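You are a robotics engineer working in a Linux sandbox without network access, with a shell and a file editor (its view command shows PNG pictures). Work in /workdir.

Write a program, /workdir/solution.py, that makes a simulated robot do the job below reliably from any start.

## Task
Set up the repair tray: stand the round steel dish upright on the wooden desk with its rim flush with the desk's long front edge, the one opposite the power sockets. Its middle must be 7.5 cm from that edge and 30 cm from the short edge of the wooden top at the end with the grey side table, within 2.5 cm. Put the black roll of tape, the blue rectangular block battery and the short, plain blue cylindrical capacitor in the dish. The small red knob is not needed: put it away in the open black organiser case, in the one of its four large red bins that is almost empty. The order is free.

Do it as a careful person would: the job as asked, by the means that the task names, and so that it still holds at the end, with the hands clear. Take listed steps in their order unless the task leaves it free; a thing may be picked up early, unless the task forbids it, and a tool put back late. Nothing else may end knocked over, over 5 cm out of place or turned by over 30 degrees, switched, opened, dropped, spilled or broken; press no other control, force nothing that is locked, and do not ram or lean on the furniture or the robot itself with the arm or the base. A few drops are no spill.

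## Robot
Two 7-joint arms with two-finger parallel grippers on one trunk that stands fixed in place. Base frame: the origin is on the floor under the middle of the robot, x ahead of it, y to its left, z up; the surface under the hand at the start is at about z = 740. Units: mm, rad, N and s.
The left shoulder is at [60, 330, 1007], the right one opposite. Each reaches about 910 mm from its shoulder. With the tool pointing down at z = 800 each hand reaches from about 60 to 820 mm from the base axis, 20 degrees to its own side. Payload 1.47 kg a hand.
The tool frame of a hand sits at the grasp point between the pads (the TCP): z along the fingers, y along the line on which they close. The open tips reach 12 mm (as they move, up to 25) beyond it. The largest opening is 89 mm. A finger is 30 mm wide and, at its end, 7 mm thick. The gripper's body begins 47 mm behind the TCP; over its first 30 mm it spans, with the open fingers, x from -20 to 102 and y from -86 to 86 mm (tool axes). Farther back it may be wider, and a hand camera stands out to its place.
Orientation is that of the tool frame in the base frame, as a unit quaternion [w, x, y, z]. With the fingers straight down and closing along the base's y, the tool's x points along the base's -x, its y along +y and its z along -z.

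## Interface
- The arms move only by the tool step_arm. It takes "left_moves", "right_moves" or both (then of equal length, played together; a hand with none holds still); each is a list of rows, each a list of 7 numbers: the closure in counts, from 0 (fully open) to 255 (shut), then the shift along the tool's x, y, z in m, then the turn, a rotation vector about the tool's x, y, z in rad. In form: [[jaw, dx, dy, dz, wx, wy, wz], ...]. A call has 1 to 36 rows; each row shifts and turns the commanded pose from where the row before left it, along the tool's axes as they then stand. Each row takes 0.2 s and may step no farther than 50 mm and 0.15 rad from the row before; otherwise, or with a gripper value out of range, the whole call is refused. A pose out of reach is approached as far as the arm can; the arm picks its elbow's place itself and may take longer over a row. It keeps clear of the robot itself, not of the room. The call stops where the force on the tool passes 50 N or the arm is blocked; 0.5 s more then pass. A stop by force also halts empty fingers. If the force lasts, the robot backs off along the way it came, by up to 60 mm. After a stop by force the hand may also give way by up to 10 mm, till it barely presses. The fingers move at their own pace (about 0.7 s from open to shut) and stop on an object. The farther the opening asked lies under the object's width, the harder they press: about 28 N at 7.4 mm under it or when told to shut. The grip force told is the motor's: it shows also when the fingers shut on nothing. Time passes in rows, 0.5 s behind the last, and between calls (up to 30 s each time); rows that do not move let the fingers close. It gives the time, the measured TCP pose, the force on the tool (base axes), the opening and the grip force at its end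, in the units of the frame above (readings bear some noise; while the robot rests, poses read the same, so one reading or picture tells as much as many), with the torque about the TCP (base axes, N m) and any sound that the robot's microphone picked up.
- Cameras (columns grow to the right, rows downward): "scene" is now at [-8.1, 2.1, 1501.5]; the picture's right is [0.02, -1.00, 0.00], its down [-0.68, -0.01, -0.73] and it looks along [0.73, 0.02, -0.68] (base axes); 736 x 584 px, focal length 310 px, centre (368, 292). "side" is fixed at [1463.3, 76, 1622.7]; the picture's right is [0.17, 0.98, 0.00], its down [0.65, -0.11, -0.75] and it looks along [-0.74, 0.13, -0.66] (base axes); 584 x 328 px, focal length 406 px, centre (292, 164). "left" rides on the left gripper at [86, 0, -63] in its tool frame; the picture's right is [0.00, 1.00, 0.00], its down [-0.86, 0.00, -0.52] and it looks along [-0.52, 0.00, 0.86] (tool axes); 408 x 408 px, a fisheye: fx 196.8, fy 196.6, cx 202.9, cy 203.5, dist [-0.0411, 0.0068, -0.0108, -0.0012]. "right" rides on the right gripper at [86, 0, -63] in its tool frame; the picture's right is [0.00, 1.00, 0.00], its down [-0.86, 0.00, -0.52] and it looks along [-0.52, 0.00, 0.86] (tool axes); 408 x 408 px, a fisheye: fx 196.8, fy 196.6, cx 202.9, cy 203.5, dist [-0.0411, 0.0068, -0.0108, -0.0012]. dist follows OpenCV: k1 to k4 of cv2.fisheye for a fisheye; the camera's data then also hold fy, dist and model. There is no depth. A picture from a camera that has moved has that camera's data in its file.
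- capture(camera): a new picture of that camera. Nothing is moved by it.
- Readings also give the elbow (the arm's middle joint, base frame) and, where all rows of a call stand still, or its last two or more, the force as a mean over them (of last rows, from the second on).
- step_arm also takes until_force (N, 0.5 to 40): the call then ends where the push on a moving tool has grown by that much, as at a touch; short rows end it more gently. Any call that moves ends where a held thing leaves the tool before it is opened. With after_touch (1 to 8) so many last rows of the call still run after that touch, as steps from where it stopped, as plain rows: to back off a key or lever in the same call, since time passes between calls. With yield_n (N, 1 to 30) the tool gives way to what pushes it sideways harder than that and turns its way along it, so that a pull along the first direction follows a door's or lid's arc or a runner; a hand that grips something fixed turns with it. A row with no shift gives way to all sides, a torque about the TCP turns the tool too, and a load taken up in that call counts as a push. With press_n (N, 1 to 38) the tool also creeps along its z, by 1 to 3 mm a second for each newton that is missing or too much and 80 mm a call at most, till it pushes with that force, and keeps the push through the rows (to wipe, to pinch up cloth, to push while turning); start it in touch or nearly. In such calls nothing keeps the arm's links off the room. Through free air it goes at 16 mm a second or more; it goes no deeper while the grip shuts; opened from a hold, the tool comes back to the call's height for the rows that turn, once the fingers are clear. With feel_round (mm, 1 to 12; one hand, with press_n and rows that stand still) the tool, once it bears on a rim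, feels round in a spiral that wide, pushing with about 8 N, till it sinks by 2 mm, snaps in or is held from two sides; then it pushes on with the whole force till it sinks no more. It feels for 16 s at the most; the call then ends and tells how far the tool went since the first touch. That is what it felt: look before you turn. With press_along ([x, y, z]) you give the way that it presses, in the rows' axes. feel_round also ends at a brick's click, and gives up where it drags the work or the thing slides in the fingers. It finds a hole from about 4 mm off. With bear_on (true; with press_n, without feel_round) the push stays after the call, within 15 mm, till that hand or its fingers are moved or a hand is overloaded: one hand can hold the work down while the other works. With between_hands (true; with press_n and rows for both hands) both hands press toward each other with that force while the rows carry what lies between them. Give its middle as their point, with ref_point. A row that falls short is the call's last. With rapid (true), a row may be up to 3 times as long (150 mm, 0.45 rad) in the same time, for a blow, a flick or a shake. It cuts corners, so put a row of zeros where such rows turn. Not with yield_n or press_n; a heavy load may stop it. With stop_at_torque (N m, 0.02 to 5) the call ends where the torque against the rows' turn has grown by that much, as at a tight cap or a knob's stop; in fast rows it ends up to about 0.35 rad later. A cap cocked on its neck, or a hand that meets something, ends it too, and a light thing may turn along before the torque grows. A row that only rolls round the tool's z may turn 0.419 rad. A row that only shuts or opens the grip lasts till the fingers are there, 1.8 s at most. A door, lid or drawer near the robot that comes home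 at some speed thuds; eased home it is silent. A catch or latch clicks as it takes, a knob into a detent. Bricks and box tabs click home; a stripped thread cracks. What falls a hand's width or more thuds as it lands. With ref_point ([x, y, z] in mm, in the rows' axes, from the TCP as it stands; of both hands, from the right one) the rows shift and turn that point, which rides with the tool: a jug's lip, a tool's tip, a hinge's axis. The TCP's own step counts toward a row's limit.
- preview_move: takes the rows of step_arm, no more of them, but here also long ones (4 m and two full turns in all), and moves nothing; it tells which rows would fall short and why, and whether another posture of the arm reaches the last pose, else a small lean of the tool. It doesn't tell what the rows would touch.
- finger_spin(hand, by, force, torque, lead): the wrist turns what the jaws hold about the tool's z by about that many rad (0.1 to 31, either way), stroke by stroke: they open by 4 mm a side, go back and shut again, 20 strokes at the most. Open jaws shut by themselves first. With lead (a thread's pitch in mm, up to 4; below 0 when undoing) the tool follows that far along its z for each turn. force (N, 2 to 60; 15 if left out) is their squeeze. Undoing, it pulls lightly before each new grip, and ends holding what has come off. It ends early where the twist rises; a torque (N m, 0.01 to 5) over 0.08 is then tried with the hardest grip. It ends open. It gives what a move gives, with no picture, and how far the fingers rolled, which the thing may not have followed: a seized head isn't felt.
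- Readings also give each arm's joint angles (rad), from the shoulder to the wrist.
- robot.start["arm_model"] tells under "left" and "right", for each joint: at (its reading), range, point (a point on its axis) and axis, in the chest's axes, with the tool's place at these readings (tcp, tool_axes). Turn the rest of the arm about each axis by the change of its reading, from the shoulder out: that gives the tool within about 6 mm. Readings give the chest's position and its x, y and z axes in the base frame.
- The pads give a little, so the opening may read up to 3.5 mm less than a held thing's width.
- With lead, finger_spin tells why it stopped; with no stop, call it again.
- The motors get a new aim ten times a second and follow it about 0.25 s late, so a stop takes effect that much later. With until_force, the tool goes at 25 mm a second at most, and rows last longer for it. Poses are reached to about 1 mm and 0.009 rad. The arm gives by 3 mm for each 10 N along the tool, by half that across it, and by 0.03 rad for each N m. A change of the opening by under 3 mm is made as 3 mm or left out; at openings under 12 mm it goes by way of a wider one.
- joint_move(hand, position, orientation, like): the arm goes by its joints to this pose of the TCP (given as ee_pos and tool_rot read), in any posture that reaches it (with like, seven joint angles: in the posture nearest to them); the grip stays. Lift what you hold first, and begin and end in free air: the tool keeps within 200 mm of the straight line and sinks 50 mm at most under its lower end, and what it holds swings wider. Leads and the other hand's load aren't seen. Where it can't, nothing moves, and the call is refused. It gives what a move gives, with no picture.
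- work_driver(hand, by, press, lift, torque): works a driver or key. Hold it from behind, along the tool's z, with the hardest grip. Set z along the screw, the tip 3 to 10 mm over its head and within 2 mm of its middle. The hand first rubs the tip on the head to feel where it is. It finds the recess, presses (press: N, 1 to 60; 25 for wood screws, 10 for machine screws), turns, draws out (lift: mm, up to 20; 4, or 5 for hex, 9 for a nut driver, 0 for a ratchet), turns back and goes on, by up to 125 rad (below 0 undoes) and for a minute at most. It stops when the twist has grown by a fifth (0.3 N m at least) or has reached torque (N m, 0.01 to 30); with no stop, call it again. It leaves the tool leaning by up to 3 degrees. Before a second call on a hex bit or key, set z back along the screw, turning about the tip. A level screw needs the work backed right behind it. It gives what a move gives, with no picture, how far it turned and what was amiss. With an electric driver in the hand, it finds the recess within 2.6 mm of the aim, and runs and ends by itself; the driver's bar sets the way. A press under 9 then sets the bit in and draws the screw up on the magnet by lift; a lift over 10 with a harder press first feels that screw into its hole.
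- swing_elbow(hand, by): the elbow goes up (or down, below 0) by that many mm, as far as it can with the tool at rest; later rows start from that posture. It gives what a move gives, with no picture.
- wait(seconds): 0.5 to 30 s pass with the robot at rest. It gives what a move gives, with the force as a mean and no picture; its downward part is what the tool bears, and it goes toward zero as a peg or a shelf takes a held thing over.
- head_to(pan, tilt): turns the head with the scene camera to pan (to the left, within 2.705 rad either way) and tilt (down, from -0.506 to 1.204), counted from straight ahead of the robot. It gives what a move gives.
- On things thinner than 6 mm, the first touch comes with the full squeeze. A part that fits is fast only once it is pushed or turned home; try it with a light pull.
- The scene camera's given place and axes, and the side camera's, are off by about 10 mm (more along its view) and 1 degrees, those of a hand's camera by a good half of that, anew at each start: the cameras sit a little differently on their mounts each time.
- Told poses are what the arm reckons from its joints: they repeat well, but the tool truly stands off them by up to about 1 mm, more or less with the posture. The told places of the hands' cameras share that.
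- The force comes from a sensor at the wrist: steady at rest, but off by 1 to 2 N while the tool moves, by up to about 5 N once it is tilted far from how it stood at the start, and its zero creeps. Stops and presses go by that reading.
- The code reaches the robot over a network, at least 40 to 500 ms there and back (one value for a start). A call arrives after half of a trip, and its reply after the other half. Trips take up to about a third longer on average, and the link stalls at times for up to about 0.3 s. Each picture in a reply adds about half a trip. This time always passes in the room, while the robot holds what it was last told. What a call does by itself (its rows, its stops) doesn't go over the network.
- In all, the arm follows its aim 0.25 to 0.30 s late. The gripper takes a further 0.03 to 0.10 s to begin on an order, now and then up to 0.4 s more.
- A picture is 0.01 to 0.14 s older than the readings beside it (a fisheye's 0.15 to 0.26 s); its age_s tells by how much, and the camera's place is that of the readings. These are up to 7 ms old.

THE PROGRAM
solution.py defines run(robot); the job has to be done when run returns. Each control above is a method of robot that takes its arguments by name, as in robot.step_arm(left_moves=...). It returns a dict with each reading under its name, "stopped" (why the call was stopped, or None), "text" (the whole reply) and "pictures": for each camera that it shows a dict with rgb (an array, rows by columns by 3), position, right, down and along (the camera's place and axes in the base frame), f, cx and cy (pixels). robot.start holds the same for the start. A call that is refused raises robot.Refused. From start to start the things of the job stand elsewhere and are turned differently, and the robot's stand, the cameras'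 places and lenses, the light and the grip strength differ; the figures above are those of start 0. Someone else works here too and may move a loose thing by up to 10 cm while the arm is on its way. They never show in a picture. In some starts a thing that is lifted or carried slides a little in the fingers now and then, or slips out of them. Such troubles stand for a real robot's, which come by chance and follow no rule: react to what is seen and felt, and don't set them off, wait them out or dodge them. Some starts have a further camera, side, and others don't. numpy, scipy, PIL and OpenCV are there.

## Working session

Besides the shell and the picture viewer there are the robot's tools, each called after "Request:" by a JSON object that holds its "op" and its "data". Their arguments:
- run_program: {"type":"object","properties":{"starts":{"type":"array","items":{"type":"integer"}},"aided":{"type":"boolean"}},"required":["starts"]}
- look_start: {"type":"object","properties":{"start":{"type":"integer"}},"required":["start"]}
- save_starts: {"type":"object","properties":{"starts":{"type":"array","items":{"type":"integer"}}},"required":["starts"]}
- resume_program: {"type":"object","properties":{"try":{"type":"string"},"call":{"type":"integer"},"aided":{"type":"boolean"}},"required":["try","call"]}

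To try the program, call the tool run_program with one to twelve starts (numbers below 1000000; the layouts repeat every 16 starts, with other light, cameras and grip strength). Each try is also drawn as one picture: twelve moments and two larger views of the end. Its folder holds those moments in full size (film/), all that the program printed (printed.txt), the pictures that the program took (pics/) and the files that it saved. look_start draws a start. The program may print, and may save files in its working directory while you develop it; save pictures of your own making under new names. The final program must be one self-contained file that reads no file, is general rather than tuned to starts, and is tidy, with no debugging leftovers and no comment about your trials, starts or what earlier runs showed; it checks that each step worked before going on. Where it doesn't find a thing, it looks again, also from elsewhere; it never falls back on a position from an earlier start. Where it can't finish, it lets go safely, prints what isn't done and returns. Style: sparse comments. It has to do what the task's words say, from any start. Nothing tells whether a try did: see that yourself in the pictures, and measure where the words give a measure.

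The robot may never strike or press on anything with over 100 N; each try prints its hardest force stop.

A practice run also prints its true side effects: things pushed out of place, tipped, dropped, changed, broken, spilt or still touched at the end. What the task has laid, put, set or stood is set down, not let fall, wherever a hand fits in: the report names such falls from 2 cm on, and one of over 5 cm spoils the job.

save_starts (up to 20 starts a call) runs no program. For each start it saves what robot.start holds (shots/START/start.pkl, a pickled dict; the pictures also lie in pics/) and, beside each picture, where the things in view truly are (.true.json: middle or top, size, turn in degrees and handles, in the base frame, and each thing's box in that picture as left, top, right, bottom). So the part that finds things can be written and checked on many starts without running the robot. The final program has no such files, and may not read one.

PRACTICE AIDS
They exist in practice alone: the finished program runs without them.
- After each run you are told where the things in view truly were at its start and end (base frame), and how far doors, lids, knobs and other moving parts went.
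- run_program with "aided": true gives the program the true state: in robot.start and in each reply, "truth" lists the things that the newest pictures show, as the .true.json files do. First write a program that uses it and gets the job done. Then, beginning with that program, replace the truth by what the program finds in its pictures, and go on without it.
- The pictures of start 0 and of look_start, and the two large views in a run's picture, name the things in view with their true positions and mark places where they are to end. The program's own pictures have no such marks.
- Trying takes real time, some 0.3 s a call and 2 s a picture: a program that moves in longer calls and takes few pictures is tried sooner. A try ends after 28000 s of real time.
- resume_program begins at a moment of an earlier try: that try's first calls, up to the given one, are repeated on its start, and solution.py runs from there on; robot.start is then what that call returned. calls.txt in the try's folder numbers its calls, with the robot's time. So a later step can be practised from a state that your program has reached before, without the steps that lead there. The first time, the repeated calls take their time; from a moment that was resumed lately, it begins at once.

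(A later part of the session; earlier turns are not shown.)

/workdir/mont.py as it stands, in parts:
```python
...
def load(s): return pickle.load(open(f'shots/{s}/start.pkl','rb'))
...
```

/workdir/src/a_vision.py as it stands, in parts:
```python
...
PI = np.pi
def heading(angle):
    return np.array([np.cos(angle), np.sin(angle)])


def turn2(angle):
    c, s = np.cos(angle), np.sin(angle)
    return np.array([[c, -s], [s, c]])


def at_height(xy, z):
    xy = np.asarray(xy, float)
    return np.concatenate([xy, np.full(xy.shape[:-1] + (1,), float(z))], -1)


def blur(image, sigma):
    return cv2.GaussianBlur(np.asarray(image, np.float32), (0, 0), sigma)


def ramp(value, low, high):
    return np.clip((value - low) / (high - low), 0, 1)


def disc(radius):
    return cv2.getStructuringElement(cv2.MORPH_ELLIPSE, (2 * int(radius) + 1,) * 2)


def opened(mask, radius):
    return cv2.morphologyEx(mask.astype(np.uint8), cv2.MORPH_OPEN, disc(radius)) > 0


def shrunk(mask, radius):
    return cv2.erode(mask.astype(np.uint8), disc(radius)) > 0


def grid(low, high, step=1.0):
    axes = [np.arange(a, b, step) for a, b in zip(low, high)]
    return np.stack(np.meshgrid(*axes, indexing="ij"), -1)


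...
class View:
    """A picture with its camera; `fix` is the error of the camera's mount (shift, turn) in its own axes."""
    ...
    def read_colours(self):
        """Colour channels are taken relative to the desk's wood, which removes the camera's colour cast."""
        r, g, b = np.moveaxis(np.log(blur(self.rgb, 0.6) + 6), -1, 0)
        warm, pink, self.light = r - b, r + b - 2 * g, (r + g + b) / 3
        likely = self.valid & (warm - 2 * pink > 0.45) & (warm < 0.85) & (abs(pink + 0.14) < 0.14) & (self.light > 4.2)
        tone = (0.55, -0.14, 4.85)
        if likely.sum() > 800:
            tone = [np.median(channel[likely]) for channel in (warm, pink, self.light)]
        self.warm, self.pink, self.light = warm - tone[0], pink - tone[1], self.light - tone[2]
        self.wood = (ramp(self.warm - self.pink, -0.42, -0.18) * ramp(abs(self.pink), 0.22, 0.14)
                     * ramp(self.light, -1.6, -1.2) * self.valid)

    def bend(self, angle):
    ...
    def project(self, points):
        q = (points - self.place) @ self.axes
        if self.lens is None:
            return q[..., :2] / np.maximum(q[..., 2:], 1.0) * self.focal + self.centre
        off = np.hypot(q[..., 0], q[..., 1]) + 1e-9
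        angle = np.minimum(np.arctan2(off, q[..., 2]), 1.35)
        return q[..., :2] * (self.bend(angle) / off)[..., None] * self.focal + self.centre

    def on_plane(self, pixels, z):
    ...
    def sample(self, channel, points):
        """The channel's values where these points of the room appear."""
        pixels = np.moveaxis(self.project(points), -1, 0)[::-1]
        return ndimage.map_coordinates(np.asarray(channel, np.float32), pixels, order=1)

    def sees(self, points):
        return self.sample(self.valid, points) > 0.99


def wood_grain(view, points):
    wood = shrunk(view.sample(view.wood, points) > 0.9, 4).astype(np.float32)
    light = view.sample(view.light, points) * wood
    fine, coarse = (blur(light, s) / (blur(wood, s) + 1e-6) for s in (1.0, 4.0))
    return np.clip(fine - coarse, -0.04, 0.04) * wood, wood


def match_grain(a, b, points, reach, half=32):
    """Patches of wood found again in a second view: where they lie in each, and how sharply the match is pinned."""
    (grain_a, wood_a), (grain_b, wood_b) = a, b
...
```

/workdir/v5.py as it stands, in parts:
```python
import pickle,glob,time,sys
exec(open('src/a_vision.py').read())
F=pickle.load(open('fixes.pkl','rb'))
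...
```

View /workdir/view/a.png

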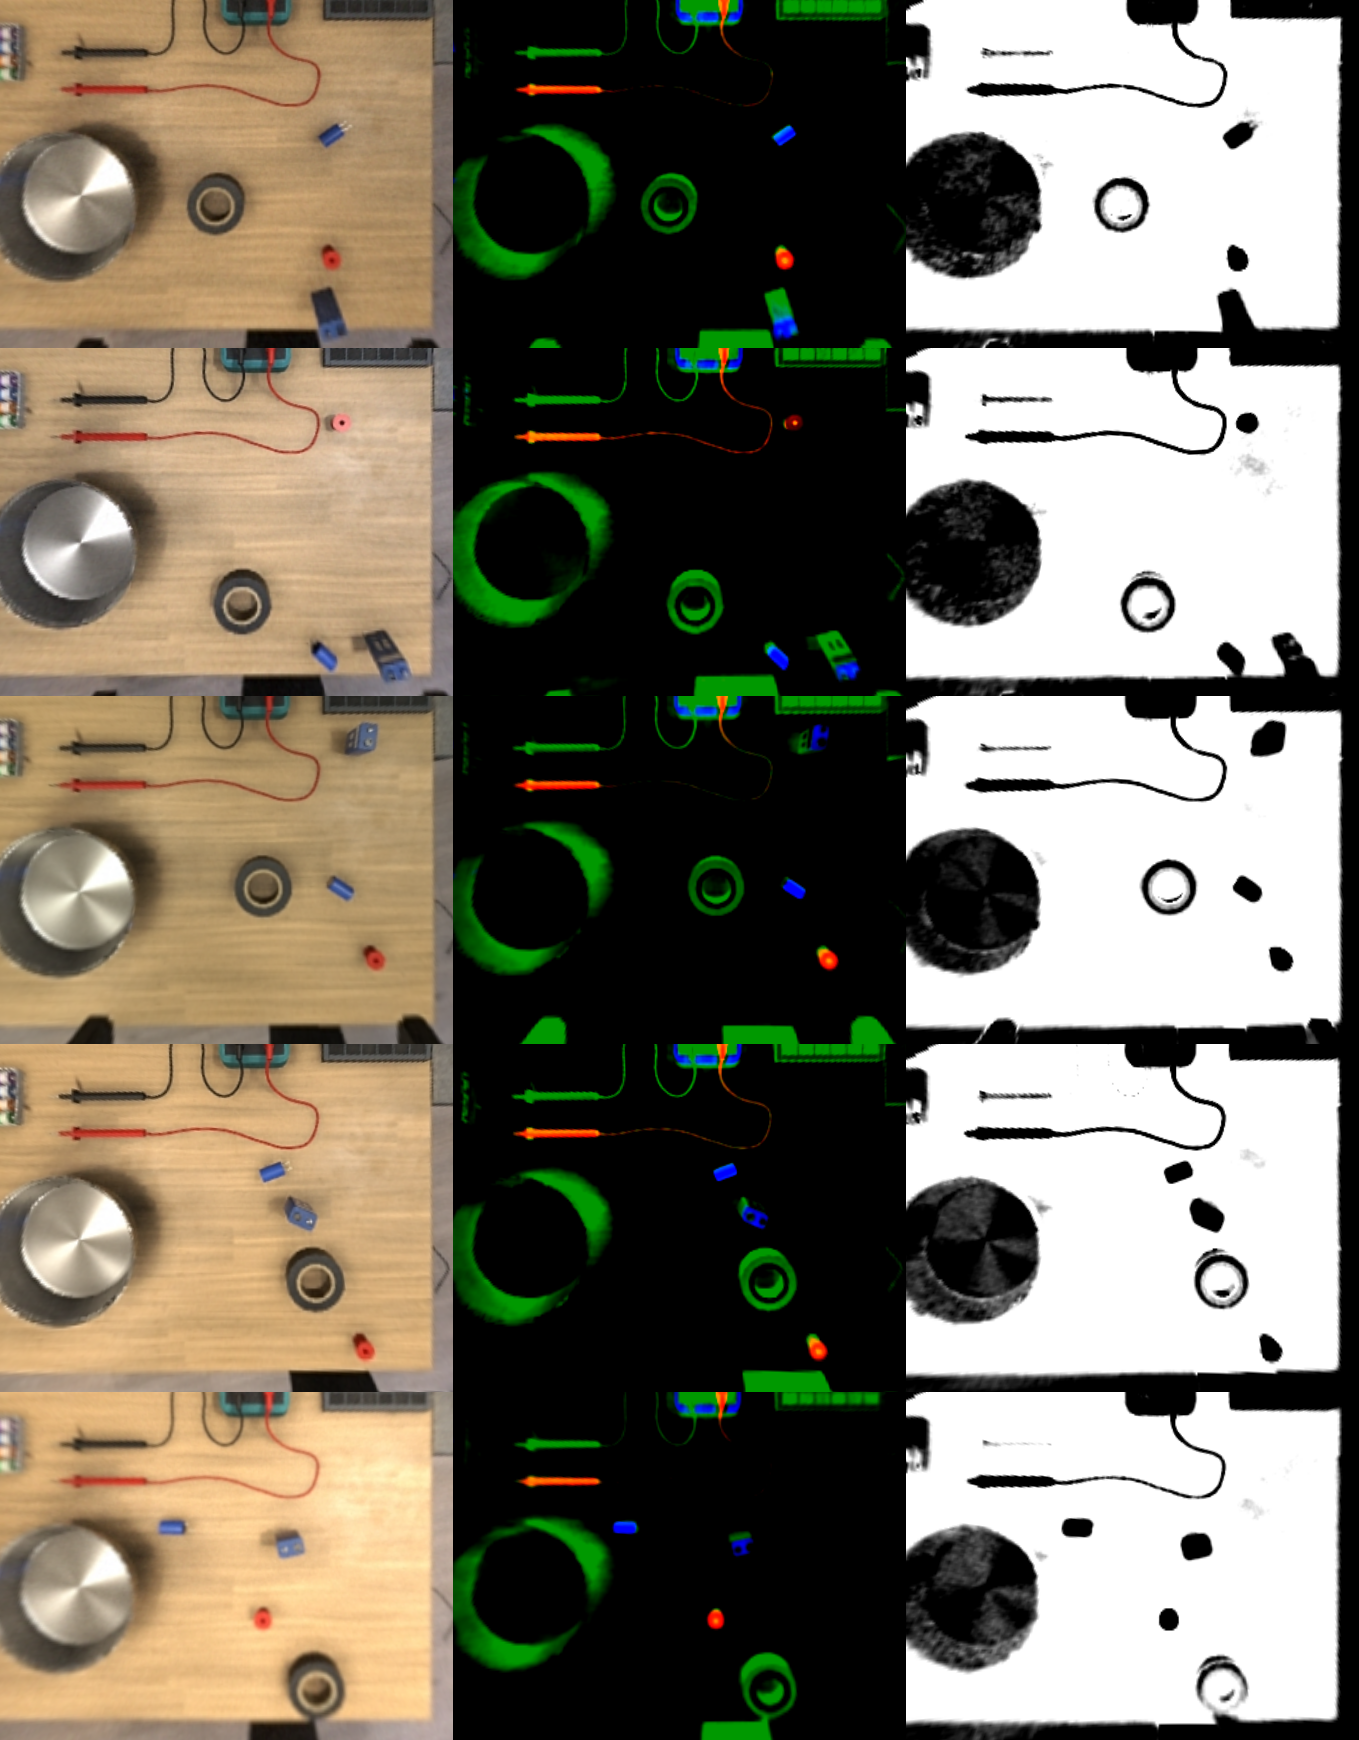

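```bash
cd /workdir; python3 - <<'E'
s=open('src/a_vision.py').read()
s=s.replace('''        self.wood = (ramp(self.warm - self.pink, -0.42, -0.18) * ramp(abs(self.pink), 0.22, 0.14)
                     * ramp(self.light, -1.6, -1.2) * self.valid)
''','''        self.wood = (ramp(self.warm - self.pink, -0.38, -0.18) * ramp(abs(self.pink), 0.22, 0.14)
                     * ramp(self.light, -1.6, -1.2) * self.valid)
        self.blue = ramp(-self.warm, 0.62, 0.85) * ramp(self.pink, -0.2, 0.0) * ramp(self.pink, 0.9, 0.7)
        self.red = ramp(self.pink, 0.2, 0.45) * ramp(self.warm, -0.4, -0.2)
''')
s=s.replace('''    def sees(self, points):
        return self.sample(self.valid, points) > 0.99
''','''    def sees(self, points):
        return self.sample(self.valid, points) > 0.99

    def outline(self, solids):
        """The pixels covered by convex solids, each given by its corners."""
        mask = np.zeros(self.valid.shape, np.uint8)
        for corners in solids:
            shadow = cv2.convexHull(self.on_plane(self.project(corners), 0).astype(np.float32))[:, 0]
            steps = np.linspace(0, 1, 8, endpoint=False)[:, None]
            border = shadow[:, None] + steps * (np.roll(shadow, -1, 0) - shadow)[:, None]
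            cv2.fillPoly(mask, [np.rint(self.project(at_height(border.reshape(-1, 2), 0))).astype(np.int32)], 1)
        return mask > 0
''')
open('src/a_vision.py','w').write(s)
E
cat > src/b_things.py <<'E'


# ---------------------------------------------------------------- things

DISH_RADIUS, DISH_HEIGHT, DISH_FLOOR_RADIUS, DISH_FLOOR = 74.0, 42.0, 62.0, 14.0
BIN_HALF, BIN_RIM, BIN_FLOOR = np.array([40.0, 53.0]), 48.0, 4.0


def circle(radius, count=24):
    return radius * heading(np.arange(count) * 2 * PI / count).T


def block(length, width, height):
    return np.array([[x * length / 2, y * width / 2, z * height] for x in (-1, 1) for y in (-1, 1) for z in (0, 1)])


def drum(radius, low, high):
    return np.vstack([at_height(circle(radius), low), at_height(circle(radius), high)])


def roller(radius, start, end, axis_height):
    return drum(radius, start, end)[:, ::-1] + [0, 0, axis_height]


@dataclass(frozen=True)
class Shape:
    """One way in which a thing can rest. A grip is (turn from the thing's x axis to the tool's, width)."""
    label: str
    solids: tuple
    half: tuple
    height: float
    grips: tuple
    round: bool = False
    odds: float = 1.0


SHAPES = {
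    "dish": [Shape("upright", (np.vstack([drum(62, 12, 13), drum(75, 40, 42)]),), (75, 75), 42, (), True)],
    "tape": [Shape("flat", (drum(31, 0, 19),), (31, 31), 19, ((0, 62),), True),
             Shape("on edge", (roller(31, -9.5, 9.5, 31),), (9.5, 31), 62, ((PI / 2, 19),))],
    "battery": [Shape("standing", (block(26, 17.5, 46),), (13, 9), 48, ((0, 17.5), (PI / 2, 26))),
                Shape("flat", (block(45, 26, 17.5),), (26, 13), 17.5, ((0, 26), (PI / 2, 48)), odds=0.92),
                Shape("on edge", (block(45, 17.5, 26),), (26, 9), 26, ((0, 17.5), (PI / 2, 48)), odds=0.92)],
    "capacitor": [Shape("lying", (roller(8, -13, 13, 8),), (24, 8), 16, ((0, 16),)),
                  Shape("standing", (drum(8, 0, 26),), (8, 8), 38, ((0, 16),), True, 0.85)],
    "knob": [Shape("skirt up", (drum(7.5, 0, 14), drum(10, 14, 17)), (10, 10), 17, ((0, 20),), True),
             Shape("skirt down", (drum(7.5, 3, 17), drum(10, 0, 3)), (10, 10), 17, ((0, 15),), True, 0.95),
             Shape("lying", (roller(7.5, -8.5, 5.5, 8.5), roller(10, 5.5, 8.5, 10)), (10, 10), 20, ((0, 20),), odds=0.9)],
}


@dataclass
class Thing:
    name: str
    shape: Shape
    xy: np.ndarray
    yaw: float
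    base: float
    quality: float = 1.0
    score: float = 0.0

    def solids(self):
        return [np.c_[s[:, :2] @ turn2(self.yaw).T + self.xy, s[:, 2] + self.base] for s in self.shape.solids]

    def points(self):
        """Points on its top, as an obstacle."""
        if self.name == "dish":
            rings = ((75, 42), (71, 42), (67, 30), (63, 18))
            return np.vstack([at_height(circle(r, 90) + self.xy, self.base + z) for r, z in rings])
        half = np.array(self.shape.half, float)
        if self.shape.round:
            flat = np.vstack([circle(half[0] * k, 12 + int(1.5 * half[0] * k)) for k in (1, 0.7, 0.35)])
        else:
            flat = np.stack(np.meshgrid(*[np.linspace(-h, h, int(h / 2) + 2) for h in half]), -1).reshape(-1, 2)
        return at_height(flat @ turn2(self.yaw).T + self.xy, self.base + self.shape.height)


@dataclass
class Desk:
    """Its frame starts at the front corner by the side table: u leads away from the front edge, v along it."""
    corner: np.ndarray
    angle: float
    z: float

    def place(self, uv):
        return self.corner + np.asarray(uv, float) @ turn2(self.angle).T

    def local(self, xy):
        return (xy - self.corner) @ turn2(self.angle)

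    def holds(self, xy, margin=0.0):
        return (self.local(xy) > margin).all(-1)


def find_desk(views, z):
    """The desk, from the two straight borders of the largest area of wood."""
    points = at_height(grid((100, -600), (900, 900), 2), z)
    wood = np.max([view.sample(view.wood, points) for view in views], 0) > 0.5
    seen = shrunk(np.any([view.sees(points) for view in views], 0), 5)
    labels, count = ndimage.label(opened(wood, 4))
    if count == 0:
        return None
    wood = labels == 1 + np.bincount(labels.ravel())[1:].argmax()
    columns, rows = np.flatnonzero(wood.any(0)), np.flatnonzero(wood.any(1))
    borders = [(wood.argmax(0)[columns], columns), (rows, wood.argmax(1)[rows])]
    borders = [points[cells][seen[cells], :2] - 1 for cells in borders]
    if min(map(len, borders)) < 50:
        return None

    def straight_part(border, direction):
        offsets = np.sort(border @ direction)
        counts = np.searchsorted(offsets, offsets + 4) - np.arange(len(offsets))
        first = counts.argmax()
        return counts[first], offsets[first:first + counts[first]].mean()

    angles = np.radians(np.arange(-30, 30, 0.2))
    lines = np.array([[straight_part(b, heading(a + k * PI / 2)) for k, b in enumerate(borders)] for a in angles])
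    best = ndimage.gaussian_filter1d(lines[..., 0].sum(1), 2).argmax()
    if lines[best, :, 0].min() < 50:
        return None
    return Desk(turn2(angles[best]) @ lines[best, :, 1], angles[best], z)


def find_ring(view, channel, low, high, z, radii, full, step=2.0):
    """The middle of the circle on which `channel` is most surely higher at radii[0] than at radii[1].

    Returns it with the share of the circle that shows this contrast."""
    pad = int(max(radii) / step) + 1
    points = at_height(grid(np.array(low) - pad * step, np.array(high) + pad * step, step), z)
    values, seen = view.sample(channel, points), view.sees(points)
    rows, columns = values.shape[0] - 2 * pad, values.shape[1] - 2 * pad
    votes, counted = np.zeros((2, rows, columns))
    for direction in circle(1 / step, 36):
        a, b = (np.s_[i:i + rows, j:j + columns] for i, j in (np.rint(direction * r).astype(int) + pad for r in radii))
        both = seen[a] & seen[b]
        votes += ramp(values[a] - values[b], 0.2 * full, full) * both
        counted += both
    share = blur(votes / np.maximum(counted, 24), 0.8)
    i, j = np.unravel_index(share.argmax(), share.shape)
    return points[i + pad, j + pad, :2], share[i, j]


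def sharpen_ring(view, channel, xy, z, radii, full):
    rings = np.array([circle(r, 120) for r in radii])

    def contrast(centre):
        points = at_height(rings + centre, z)
        a, b = view.sample(channel, points)
        return -np.mean(np.clip(a - b, 0, 1.5 * full) * seen)

    seen = shrunk(view.sees(at_height(rings + xy, z)), 3).all(0)
    return minimize(contrast, xy, method="Nelder-Mead",
                    options={"initial_simplex": xy + circle(2, 3), "xatol": 0.1, "fatol": 1e-4}).x


def find_dish(view, desk, low, high):
    z, channel = desk.z + DISH_HEIGHT - 1, view.warm - view.pink
    xy, share = find_ring(view, channel, low, high, z, (DISH_RADIUS + 4, DISH_RADIUS - 4), 0.3)
    if share < 0.55 or not desk.holds(xy):
        return None
    xy = sharpen_ring(view, channel, xy, z, (DISH_RADIUS + 2.5, DISH_RADIUS - 2.5), 0.3)
    return Thing("dish", SHAPES["dish"][0], xy, 0.0, desk.z, share)


def find_tape(view, base, low, high):
    """A roll that lies flat, by its pale card core inside the black ring."""
    shape = SHAPES["tape"][0]
    z, channel = base + shape.height, view.light + view.warm
    xy, share = find_ring(view, channel, low, high, z, (18.3, 25), 0.7, step=1.5)
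    xy = sharpen_ring(view, channel, xy, z, (18.3, 22.5), 1.0)
    ring = at_height(circle(25.5, 36) + xy, z)
    black = (view.sample(view.light, ring) < -0.3) & (view.sample(view.warm, ring) < -0.15)
    if share < 0.7 or black.sum() < 0.8 * view.sees(ring).sum():
        return None
    return Thing("tape", shape, xy, 0.0, base, share)


class Outline:
    """Fits the outline of a solid standing at height `base` to per-pixel support (-1 to 1) around a seed."""

    HALF, STEP = 75.0, 0.75

    def __init__(self, view, support, seed, base):
        self.eye, self.base, self.origin = view.place, base, seed - self.HALF
        points = at_height(grid(self.origin, seed + self.HALF, self.STEP), base)
        self.support, self.seen = view.sample(support, points), view.sees(points)
        self.seed = seed

    def draw(self, thing):
        mask = np.zeros(self.support.shape, np.uint8)
        for corners in thing.solids():
            spread = (self.eye[2] - self.base) / (self.eye[2] - corners[:, 2:])
            cells = (self.eye[:2] + (corners[:, :2] - self.eye[:2]) * spread - self.origin) / self.STEP
            cv2.fillConvexPoly(mask, cv2.convexHull(np.rint(cells[:, ::-1] * 16).astype(np.int32)), 1, cv2.LINE_8, 4)
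        return mask

    def fit(self, name, shape):
        def posed(x):
            return Thing(name, shape, x[:2], x[2] / 15, self.base)

        def cost(x):
            mask = self.draw(posed(x))
            return -cv2.mean(self.support, mask)[0] * cv2.countNonZero(mask) * self.STEP ** 2

        tops = [self.seed + (self.eye[:2] - self.seed) * k * shape.height / (self.eye[2] - self.base) for k in (0.5, 1)]
        yaws = [0] if shape.round else np.arange(6) * PI / (3 if name == "knob" else 6)
        starts = [np.array([*(top + shift), 15 * yaw]) for top in tops for yaw in yaws for shift in [0, *circle(7, 6)]]
        best = min((minimize(cost, x, method="Nelder-Mead",
                             options={"initial_simplex": x + np.vstack([np.zeros(3), 3 * np.eye(3)]),
                                      "xatol": 0.15, "fatol": 1.0, "maxfev": 150})
                    for x in sorted(starts, key=cost)[:3]), key=lambda result: result.fun)
        thing = posed(best.x)
        inside = self.draw(thing)
        around = (cv2.dilate(inside, disc(7)) > cv2.dilate(inside, disc(2))) & self.seen
        spill = np.maximum(self.support[around], 0).mean() if around.any() else 1.0
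        area = max(inside.sum(), 1) * self.STEP ** 2
        thing.quality = -best.fun / area - spill
        thing.score = thing.quality * area * shape.odds
        return thing


def seeds_of(view, channel, desk, low, high, radius):
    """Where blobs of a colour that are at least 2 * radius wide appear on the desk's plane."""
    points = at_height(grid(low, high), desk.z)
    blobs = view.sample(channel * view.valid, points) > 0.5
    blobs = opened(cv2.morphologyEx(blobs.astype(np.uint8), cv2.MORPH_CLOSE, disc(2)), radius)
    count, labels, stats, middles = cv2.connectedComponentsWithStats(blobs.astype(np.uint8))
    seeds = [low + middles[k][::-1] for k in range(1, count) if stats[k, cv2.CC_STAT_AREA] < 6000]
    return [seed for seed in seeds if desk.holds(seed, -70)]


def find_solid(view, name, support, seeds, desk, dish, shapes=None):
    """The best fit of a thing to any of the seeds, resting on the desk or in the dish."""
    found = []
    for seed in seeds:
        bases = [desk.z]
        if dish is not None and np.linalg.norm(seed - dish.xy) < 2 * DISH_RADIUS:
            bases.append(desk.z + DISH_FLOOR)
        for base in bases:
            start = seed + (view.place[:2] - seed) * (base - desk.z) / (view.place[2] - desk.z)
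            outline = Outline(view, support, start, base)
            for shape in shapes or SHAPES[name]:
                thing = outline.fit(name, shape)
                inside = dish is not None and np.linalg.norm(thing.xy - dish.xy) < DISH_RADIUS - 5
                if inside == (base > desk.z) and desk.holds(thing.xy, -5) and thing.quality > 0.4:
                    found.append(thing)
    return max(found, key=lambda thing: thing.score, default=None)


def find_things(view, desk, low, high, known_dish=None):
    """The things of the job that the view shows between two corners of the desk's plane."""
    found = {"dish": find_dish(view, desk, low, high)}
    dish = found["dish"] or known_dish
    tape = find_tape(view, desk.z, low, high)
    if dish is not None and (tape is None or np.linalg.norm(tape.xy - dish.xy) < DISH_RADIUS):
        tape = find_tape(view, desk.z + DISH_FLOOR, dish.xy - 50, dish.xy + 50)
    found["tape"] = tape

    pixels = np.moveaxis(np.indices(view.valid.shape)[::-1], 0, -1)
    covered = view.outline([solid for thing in (dish, tape) if thing for solid in thing.solids()])
    bare = desk.holds(view.on_plane(pixels, desk.z), 3) & shrunk(~covered, 2)
    dull = (1 - view.wood) * (1 - view.red) * np.where(bare, 1, ramp(view.light, -0.2, -0.6))
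    support = (view.blue + (1 - view.blue) * (dull * np.where(bare, 1.6, 0.95) - 1)) * view.valid
    seeds = seeds_of(view, view.blue, desk, low, high, 3)
    readings = []
    for first, second in (("battery", "capacitor"), ("capacitor", "battery")):
        one = find_solid(view, first, support, seeds, desk, dish)
        free = shrunk(~view.outline(one.solids() if one else []), 2)
        rest = seeds_of(view, view.blue * free, desk, low, high, 3)
        other = find_solid(view, second, np.where(free, support, np.minimum(support, -0.3)), rest, desk, dish)
        readings.append([thing for thing in (one, other) if thing])
    found.update({thing.name: thing for thing in max(readings, key=lambda things: sum(t.score for t in things))})

    seeds = seeds_of(view, view.red, desk, low, high, 6)
    found["knob"] = find_solid(view, "knob", (2 * view.red - 1) * view.valid, seeds, desk, dish)
    return {name: thing for name, thing in found.items() if thing}


def find_bin(view, desk, low, high):
    """The large bin that shows the most bare red, between two corners in the desk's frame: middle, turn, red share."""
    best = None
    for angle in np.radians([-8, -4, 0, 4, 8]):
        middle = (np.array(low) + high) / 2
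        places = desk.place(middle + (grid(low, high) - middle) @ turn2(angle).T)
        points = at_height(places, desk.z + BIN_RIM)
        red = view.sample(view.red * ramp(view.warm, 0.1, 0.4) * view.valid, points)
        shine = view.sample(np.log(view.rgb[..., 0] + 6.0), points)
        ridge = np.clip(blur(shine, 1) - blur(shine, 3.5), -0.15, 0.15) / 0.15
        size = (2 * BIN_HALF).astype(int) + 1
        inner, frame = np.zeros((2, *size), np.float32)
        inner[3:-3, 3:-3] = 1
        cv2.rectangle(frame, (1, 1), (size[1] - 2, size[0] - 2), 1)
        share, rim = (cv2.filter2D(m, -1, k / k.sum(), borderType=cv2.BORDER_CONSTANT)
                      for m, k in ((red, inner), (ridge * red, frame)))
        score = share + 0.3 * rim
        cell = np.unravel_index(score.argmax(), score.shape)
        if best is None or score[cell] > best[0]:
            best = score[cell], places[cell], desk.angle + angle, share[cell]
    return best[1:] if best[3] > 0.75 else None
E
cat > t_det.py <<'E'
import pickle,glob,time,sys
exec(open('src/a_vision.py').read()+open('src/b_things.py').read())
np.set_printoptions(precision=1,suppress=True,linewidth=200)
N={'dish':'steel parts dish','tape':'insulating tape','battery':'block battery','capacitor':'large capacitor','knob':'spare knob'}
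def err(t,T):
    g=T[N[t.name]];c=np.array(g['centre'][:2]);d=t.xy-c;a=np.radians(g['yaw'])
    if t.name=='capacitor':
        a+=PI/2;d=d@turn2(a);d[0]=abs(d[0])-6
    e='' if t.shape.round else ' %.0fdeg'%((np.degrees(t.yaw-a)+90)%180-90)
    return f"{t.name[:4]}{'' if t.shape is SHAPES[t.name][0] else '('+t.shape.label+')'} {np.linalg.norm(d):.1f}{e} q{t.quality:.2f}"
if __name__=='__main__':
  F=pickle.load(open('fixes.pkl','rb'))
  for s in range(16):
    d=pickle.load(open(f'shots/{s}/start.pkl','rb'))
    print(s,[(lambda k:None if k is None else (k.corner.round().tolist(),round(float(np.degrees(k.angle)),1)))(find_desk([View(d['pictures'][c])],740)) for c in('scene','right')])
  for f in sorted(glob.glob('runs/004_*/log.pkl')):
    D=pickle.load(open(f,'rb'));L={l['tag']:l for l in D['log']};O=D['O']
    T={t['name']:t for t in D['start']['truth']}
    V={k:View(l['pic'],F[f,l['hand'][0]]) for k,l in L.items()}
    desk=find_desk([V[k] for k in('lA','lB','lC','survey')],740)
    print(f,desk.corner-O[:2],np.degrees(desk.angle))
    desk=Desk(O[:2],0,740)
    for k in('survey','rA','lC'):
        t=time.time();r=find_things(V[k],desk,O[:2]-60,O[:2]+[420,650])
        print('  ',k,' | '.join(err(x,T) for x in r.values()),'%.1fs'%(time.time()-t))
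    for k in('case1','case2'):
        b=find_bin(V[k],desk,(150,-480),(750,0));print('  ',k,b and (b[0]-O[:2]-[390,-211],b[1],b[2]))
E
python3 t_det.py
```

```text
0 [([339.0, -52.0], 0.2), ([357.0, -54.0], -0.4)]
1 [([99.0, -601.0], -0.0), ([344.0, -47.0], 0.4)]
2 [([251.0, -39.0], -0.4), ([242.0, -53.0], -1.0)]
3 [([334.0, -89.0], -0.2), ([345.0, -107.0], 0.8)]
4 [([299.0, -147.0], 0.4), ([301.0, -156.0], 0.4)]
5 [([291.0, -86.0], -0.0), ([293.0, -97.0], 0.8)]
6 [([348.0, -69.0], 1.2), ([351.0, -43.0], -0.8)]
7 [([344.0, -41.0], -0.2), ([351.0, -57.0], -0.0)]
8 [([324.0, -147.0], 0.2), ([351.0, -152.0], -0.0)]
9 [([239.0, -98.0], -0.6), ([240.0, -101.0], -0.2)]
10 [([298.0, -142.0], -0.0), ([301.0, -159.0], 0.4)]
11 [([295.0, -54.0], 0.2), ([303.0, -58.0], 0.2)]
12 [([253.0, -161.0], 0.2), ([247.0, -158.0], 0.6)]
13 [([237.0, -171.0], -0.2), ([248.0, -150.0], 0.2)]
14 [([250.0, -99.0], 0.6), ([255.0, -103.0], -0.0)]
15 [([296.0, -117.0], 0.4), ([300.0, -98.0], -0.2)]
runs/004_start0/log.pkl [1.3 0.7] 0.1999999999998927
   survey dish 1.6 q0.89 | tape 0.3 q0.82 | batt 399.4 2deg q0.55 | capa 0.6 7deg q0.84 | knob 1.4 q0.79 1.1s
   rA dish 1.7 q0.66 | tape 2.6 q0.91 | batt 5.9 -67deg q0.62 | capa 0.4 -0deg q0.91 | knob 2.8 q0.91 0.5s
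   lC dish 0.4 q0.89 | batt 2.9 83deg q0.62 | capa 3.3 7deg q0.59 | knob(lying) 103.8 -15deg q0.75 1.1s
   case1 (array([0., 1.]), np.float64(0.0), np.float32(0.96664846))
   case2 (array([1., 2.]), np.float64(0.0), np.float32(0.97342676))
runs/004_start10/log.pkl [-0.6  2.5] -1.0658141036401502e-13
   survey dish 2.1 q0.91 | tape 1.0 q0.92 | batt 457.2 80deg q0.53 | capa 0.6 -4deg q0.83 | knob 1.5 q0.70 1.1s
   rA dish 6.0 q0.62 | tape 2.9 q0.76 | batt 5.2 -7deg q0.69 | capa 1.8 -1deg q0.90 | knob 1.9 q0.76 0.5s
   lC dish 1.3 q0.91 | knob(lying) 309.3 -63deg q0.77 1.3s
   case1 (array([-1.,  3.]), np.float64(0.0), np.float32(0.9594865))
   case2 (array([-1.,  2.]), np.float64(0.0), np.float32(0.9664333))
runs/004_start12/log.pkl [2.  2.2] 0.1999999999998927
   survey dish 1.4 q0.95 | tape 1.1 q0.96 | batt 504.6 83deg q0.52 | capa 1.1 0deg q0.79 | knob 1.8 q0.76 1.1s
   rA dish 3.1 q0.64 | tape 0.9 q0.87 | batt 3.8 -7deg q0.55 | capa 1.3 3deg q0.79 | knob 0.5 q0.88 0.5s
   lC dish 0.3 q0.88 | knob(lying) 112.8 51deg q0.71 0.9s
   case1 (array([0., 2.]), np.float64(0.0), np.float32(0.96403533))
   case2 (array([2., 2.]), np.float64(0.0), np.float32(0.95510554))
runs/004_start15/log.pkl [-0.5  0.2] 0.1999999999998927
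   survey dish 0.4 q0.87 | tape 0.7 q0.92 | batt 392.2 18deg q0.47 | capa 1.8 5deg q0.80 | knob 0.7 q0.70 1.0s
   rA dish 0.9 q0.62 | tape 1.4 q0.81 | capa 0.4 -0deg q0.92 | knob 1.1 q0.76 0.8s
   lC dish 0.8 q0.86 | knob(lying) 325.9 -34deg q0.66 1.0s
   case1 (array([0., 3.]), np.float64(0.0), np.float32(0.9653346))
   case2 (array([1., 2.]), np.float64(0.0), np.float32(0.9724551))
runs/004_start2/log.pkl [3.1 1. ] 0.5999999999998913
   survey dish 0.4 q0.88 | tape 1.7 q0.95 | batt 354.0 -52deg q0.46 | capa 2.0 1deg q0.89 | knob 1.4 q0.59 1.0s
   rA tape 1.7 q0.88 | batt 2.1 3deg q0.55 | capa 3.5 -3deg q0.86 | knob 2.4 q0.74 0.7s
   lC dish 0.7 q0.92 | capa 46.2 76deg q0.62 | knob(lying) 372.0 72deg q0.66 0.9s
   case1 (array([1., 2.]), np.float64(0.0), np.float32(0.96318567))
   case2 (array([3., 3.]), np.float64(0.0), np.float32(0.95782197))
runs/004_start8/log.pkl [-2.5  4.4] -0.2000000000001059
   survey dish 1.3 q0.87 | tape 2.4 q0.76 | batt 335.0 90deg q0.51 | capa 2.3 2deg q0.85 | knob 1.8 q0.60 1.1s
   rA dish 3.9 q0.63 | tape 1.9 q0.84 | batt 1.3 3deg q0.62 | capa 4.4 2deg q0.78 | knob 1.9 q0.76 0.6s
   lC dish 0.7 q0.87 | capa 117.6 12deg q0.72 | knob(lying) 279.1 -52deg q0.70 1.2s
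   case1 (array([-1.,  2.]), np.float64(0.0), np.float32(0.9616311))
   case2 (array([-1.,  2.]), np.float64(0.0), np.float32(0.96750367))
```

```bash
cd /workdir; cat > v6.py <<'E'
import pickle,glob,time,sys
exec(open('src/a_vision.py').read()+open('src/b_things.py').read())
F=pickle.load(open('fixes.pkl','rb'))
rows=[]
for f in sorted(glob.glob('runs/004_*/log.pkl')):
    D=pickle.load(open(f,'rb'));L={l['tag']:l for l in D['log']};O=D['O'];T={t['name']:t for t in D['start']['truth']}
    row=[]
    for tag in('survey','rA'):
      v=View(L[tag]['pic'],F[f,L[tag]['hand'][0]])
      for n,g in(('battery','block battery'),('capacitor','large capacitor')):
        t=Thing(n,SHAPES[n][0],np.array(T[g]['centre'][:2]),np.radians(T[g]['yaw']+90*(n=='capacitor')),740)
        c=v.on_plane(v.project(np.array(T[g]['centre'])),740)
        P=at_height(c+grid((-40,-40),(40,40),.6),740)
        rgb=np.stack([v.sample(v.rgb[...,k],P) for k in range(3)],-1).astype(np.uint8).copy()
        w=cv2.applyColorMap((ramp(-v.sample(v.warm,P),0,1.2)*255).astype(np.uint8),cv2.COLORMAP_JET)[...,::-1].copy()
        l=cv2.applyColorMap((ramp(-v.sample(v.light,P),-.2,1.2)*255).astype(np.uint8),cv2.COLORMAP_JET)[...,::-1].copy()
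        if n=='battery':
            q=((v.on_plane(v.project(t.solids()[0]),740)-c+40)/.6)[:,::-1]
            for im in(w,l): cv2.polylines(im,[cv2.convexHull(q.astype(np.int32))],True,(255,255,255))
        row+=[rgb,w,l]
    rows.append(np.hstack(row))
cv2.imwrite('view/a.png',np.vstack(rows)[...,::-1])
E
python3 v6.py
```

```text
(no output)
```

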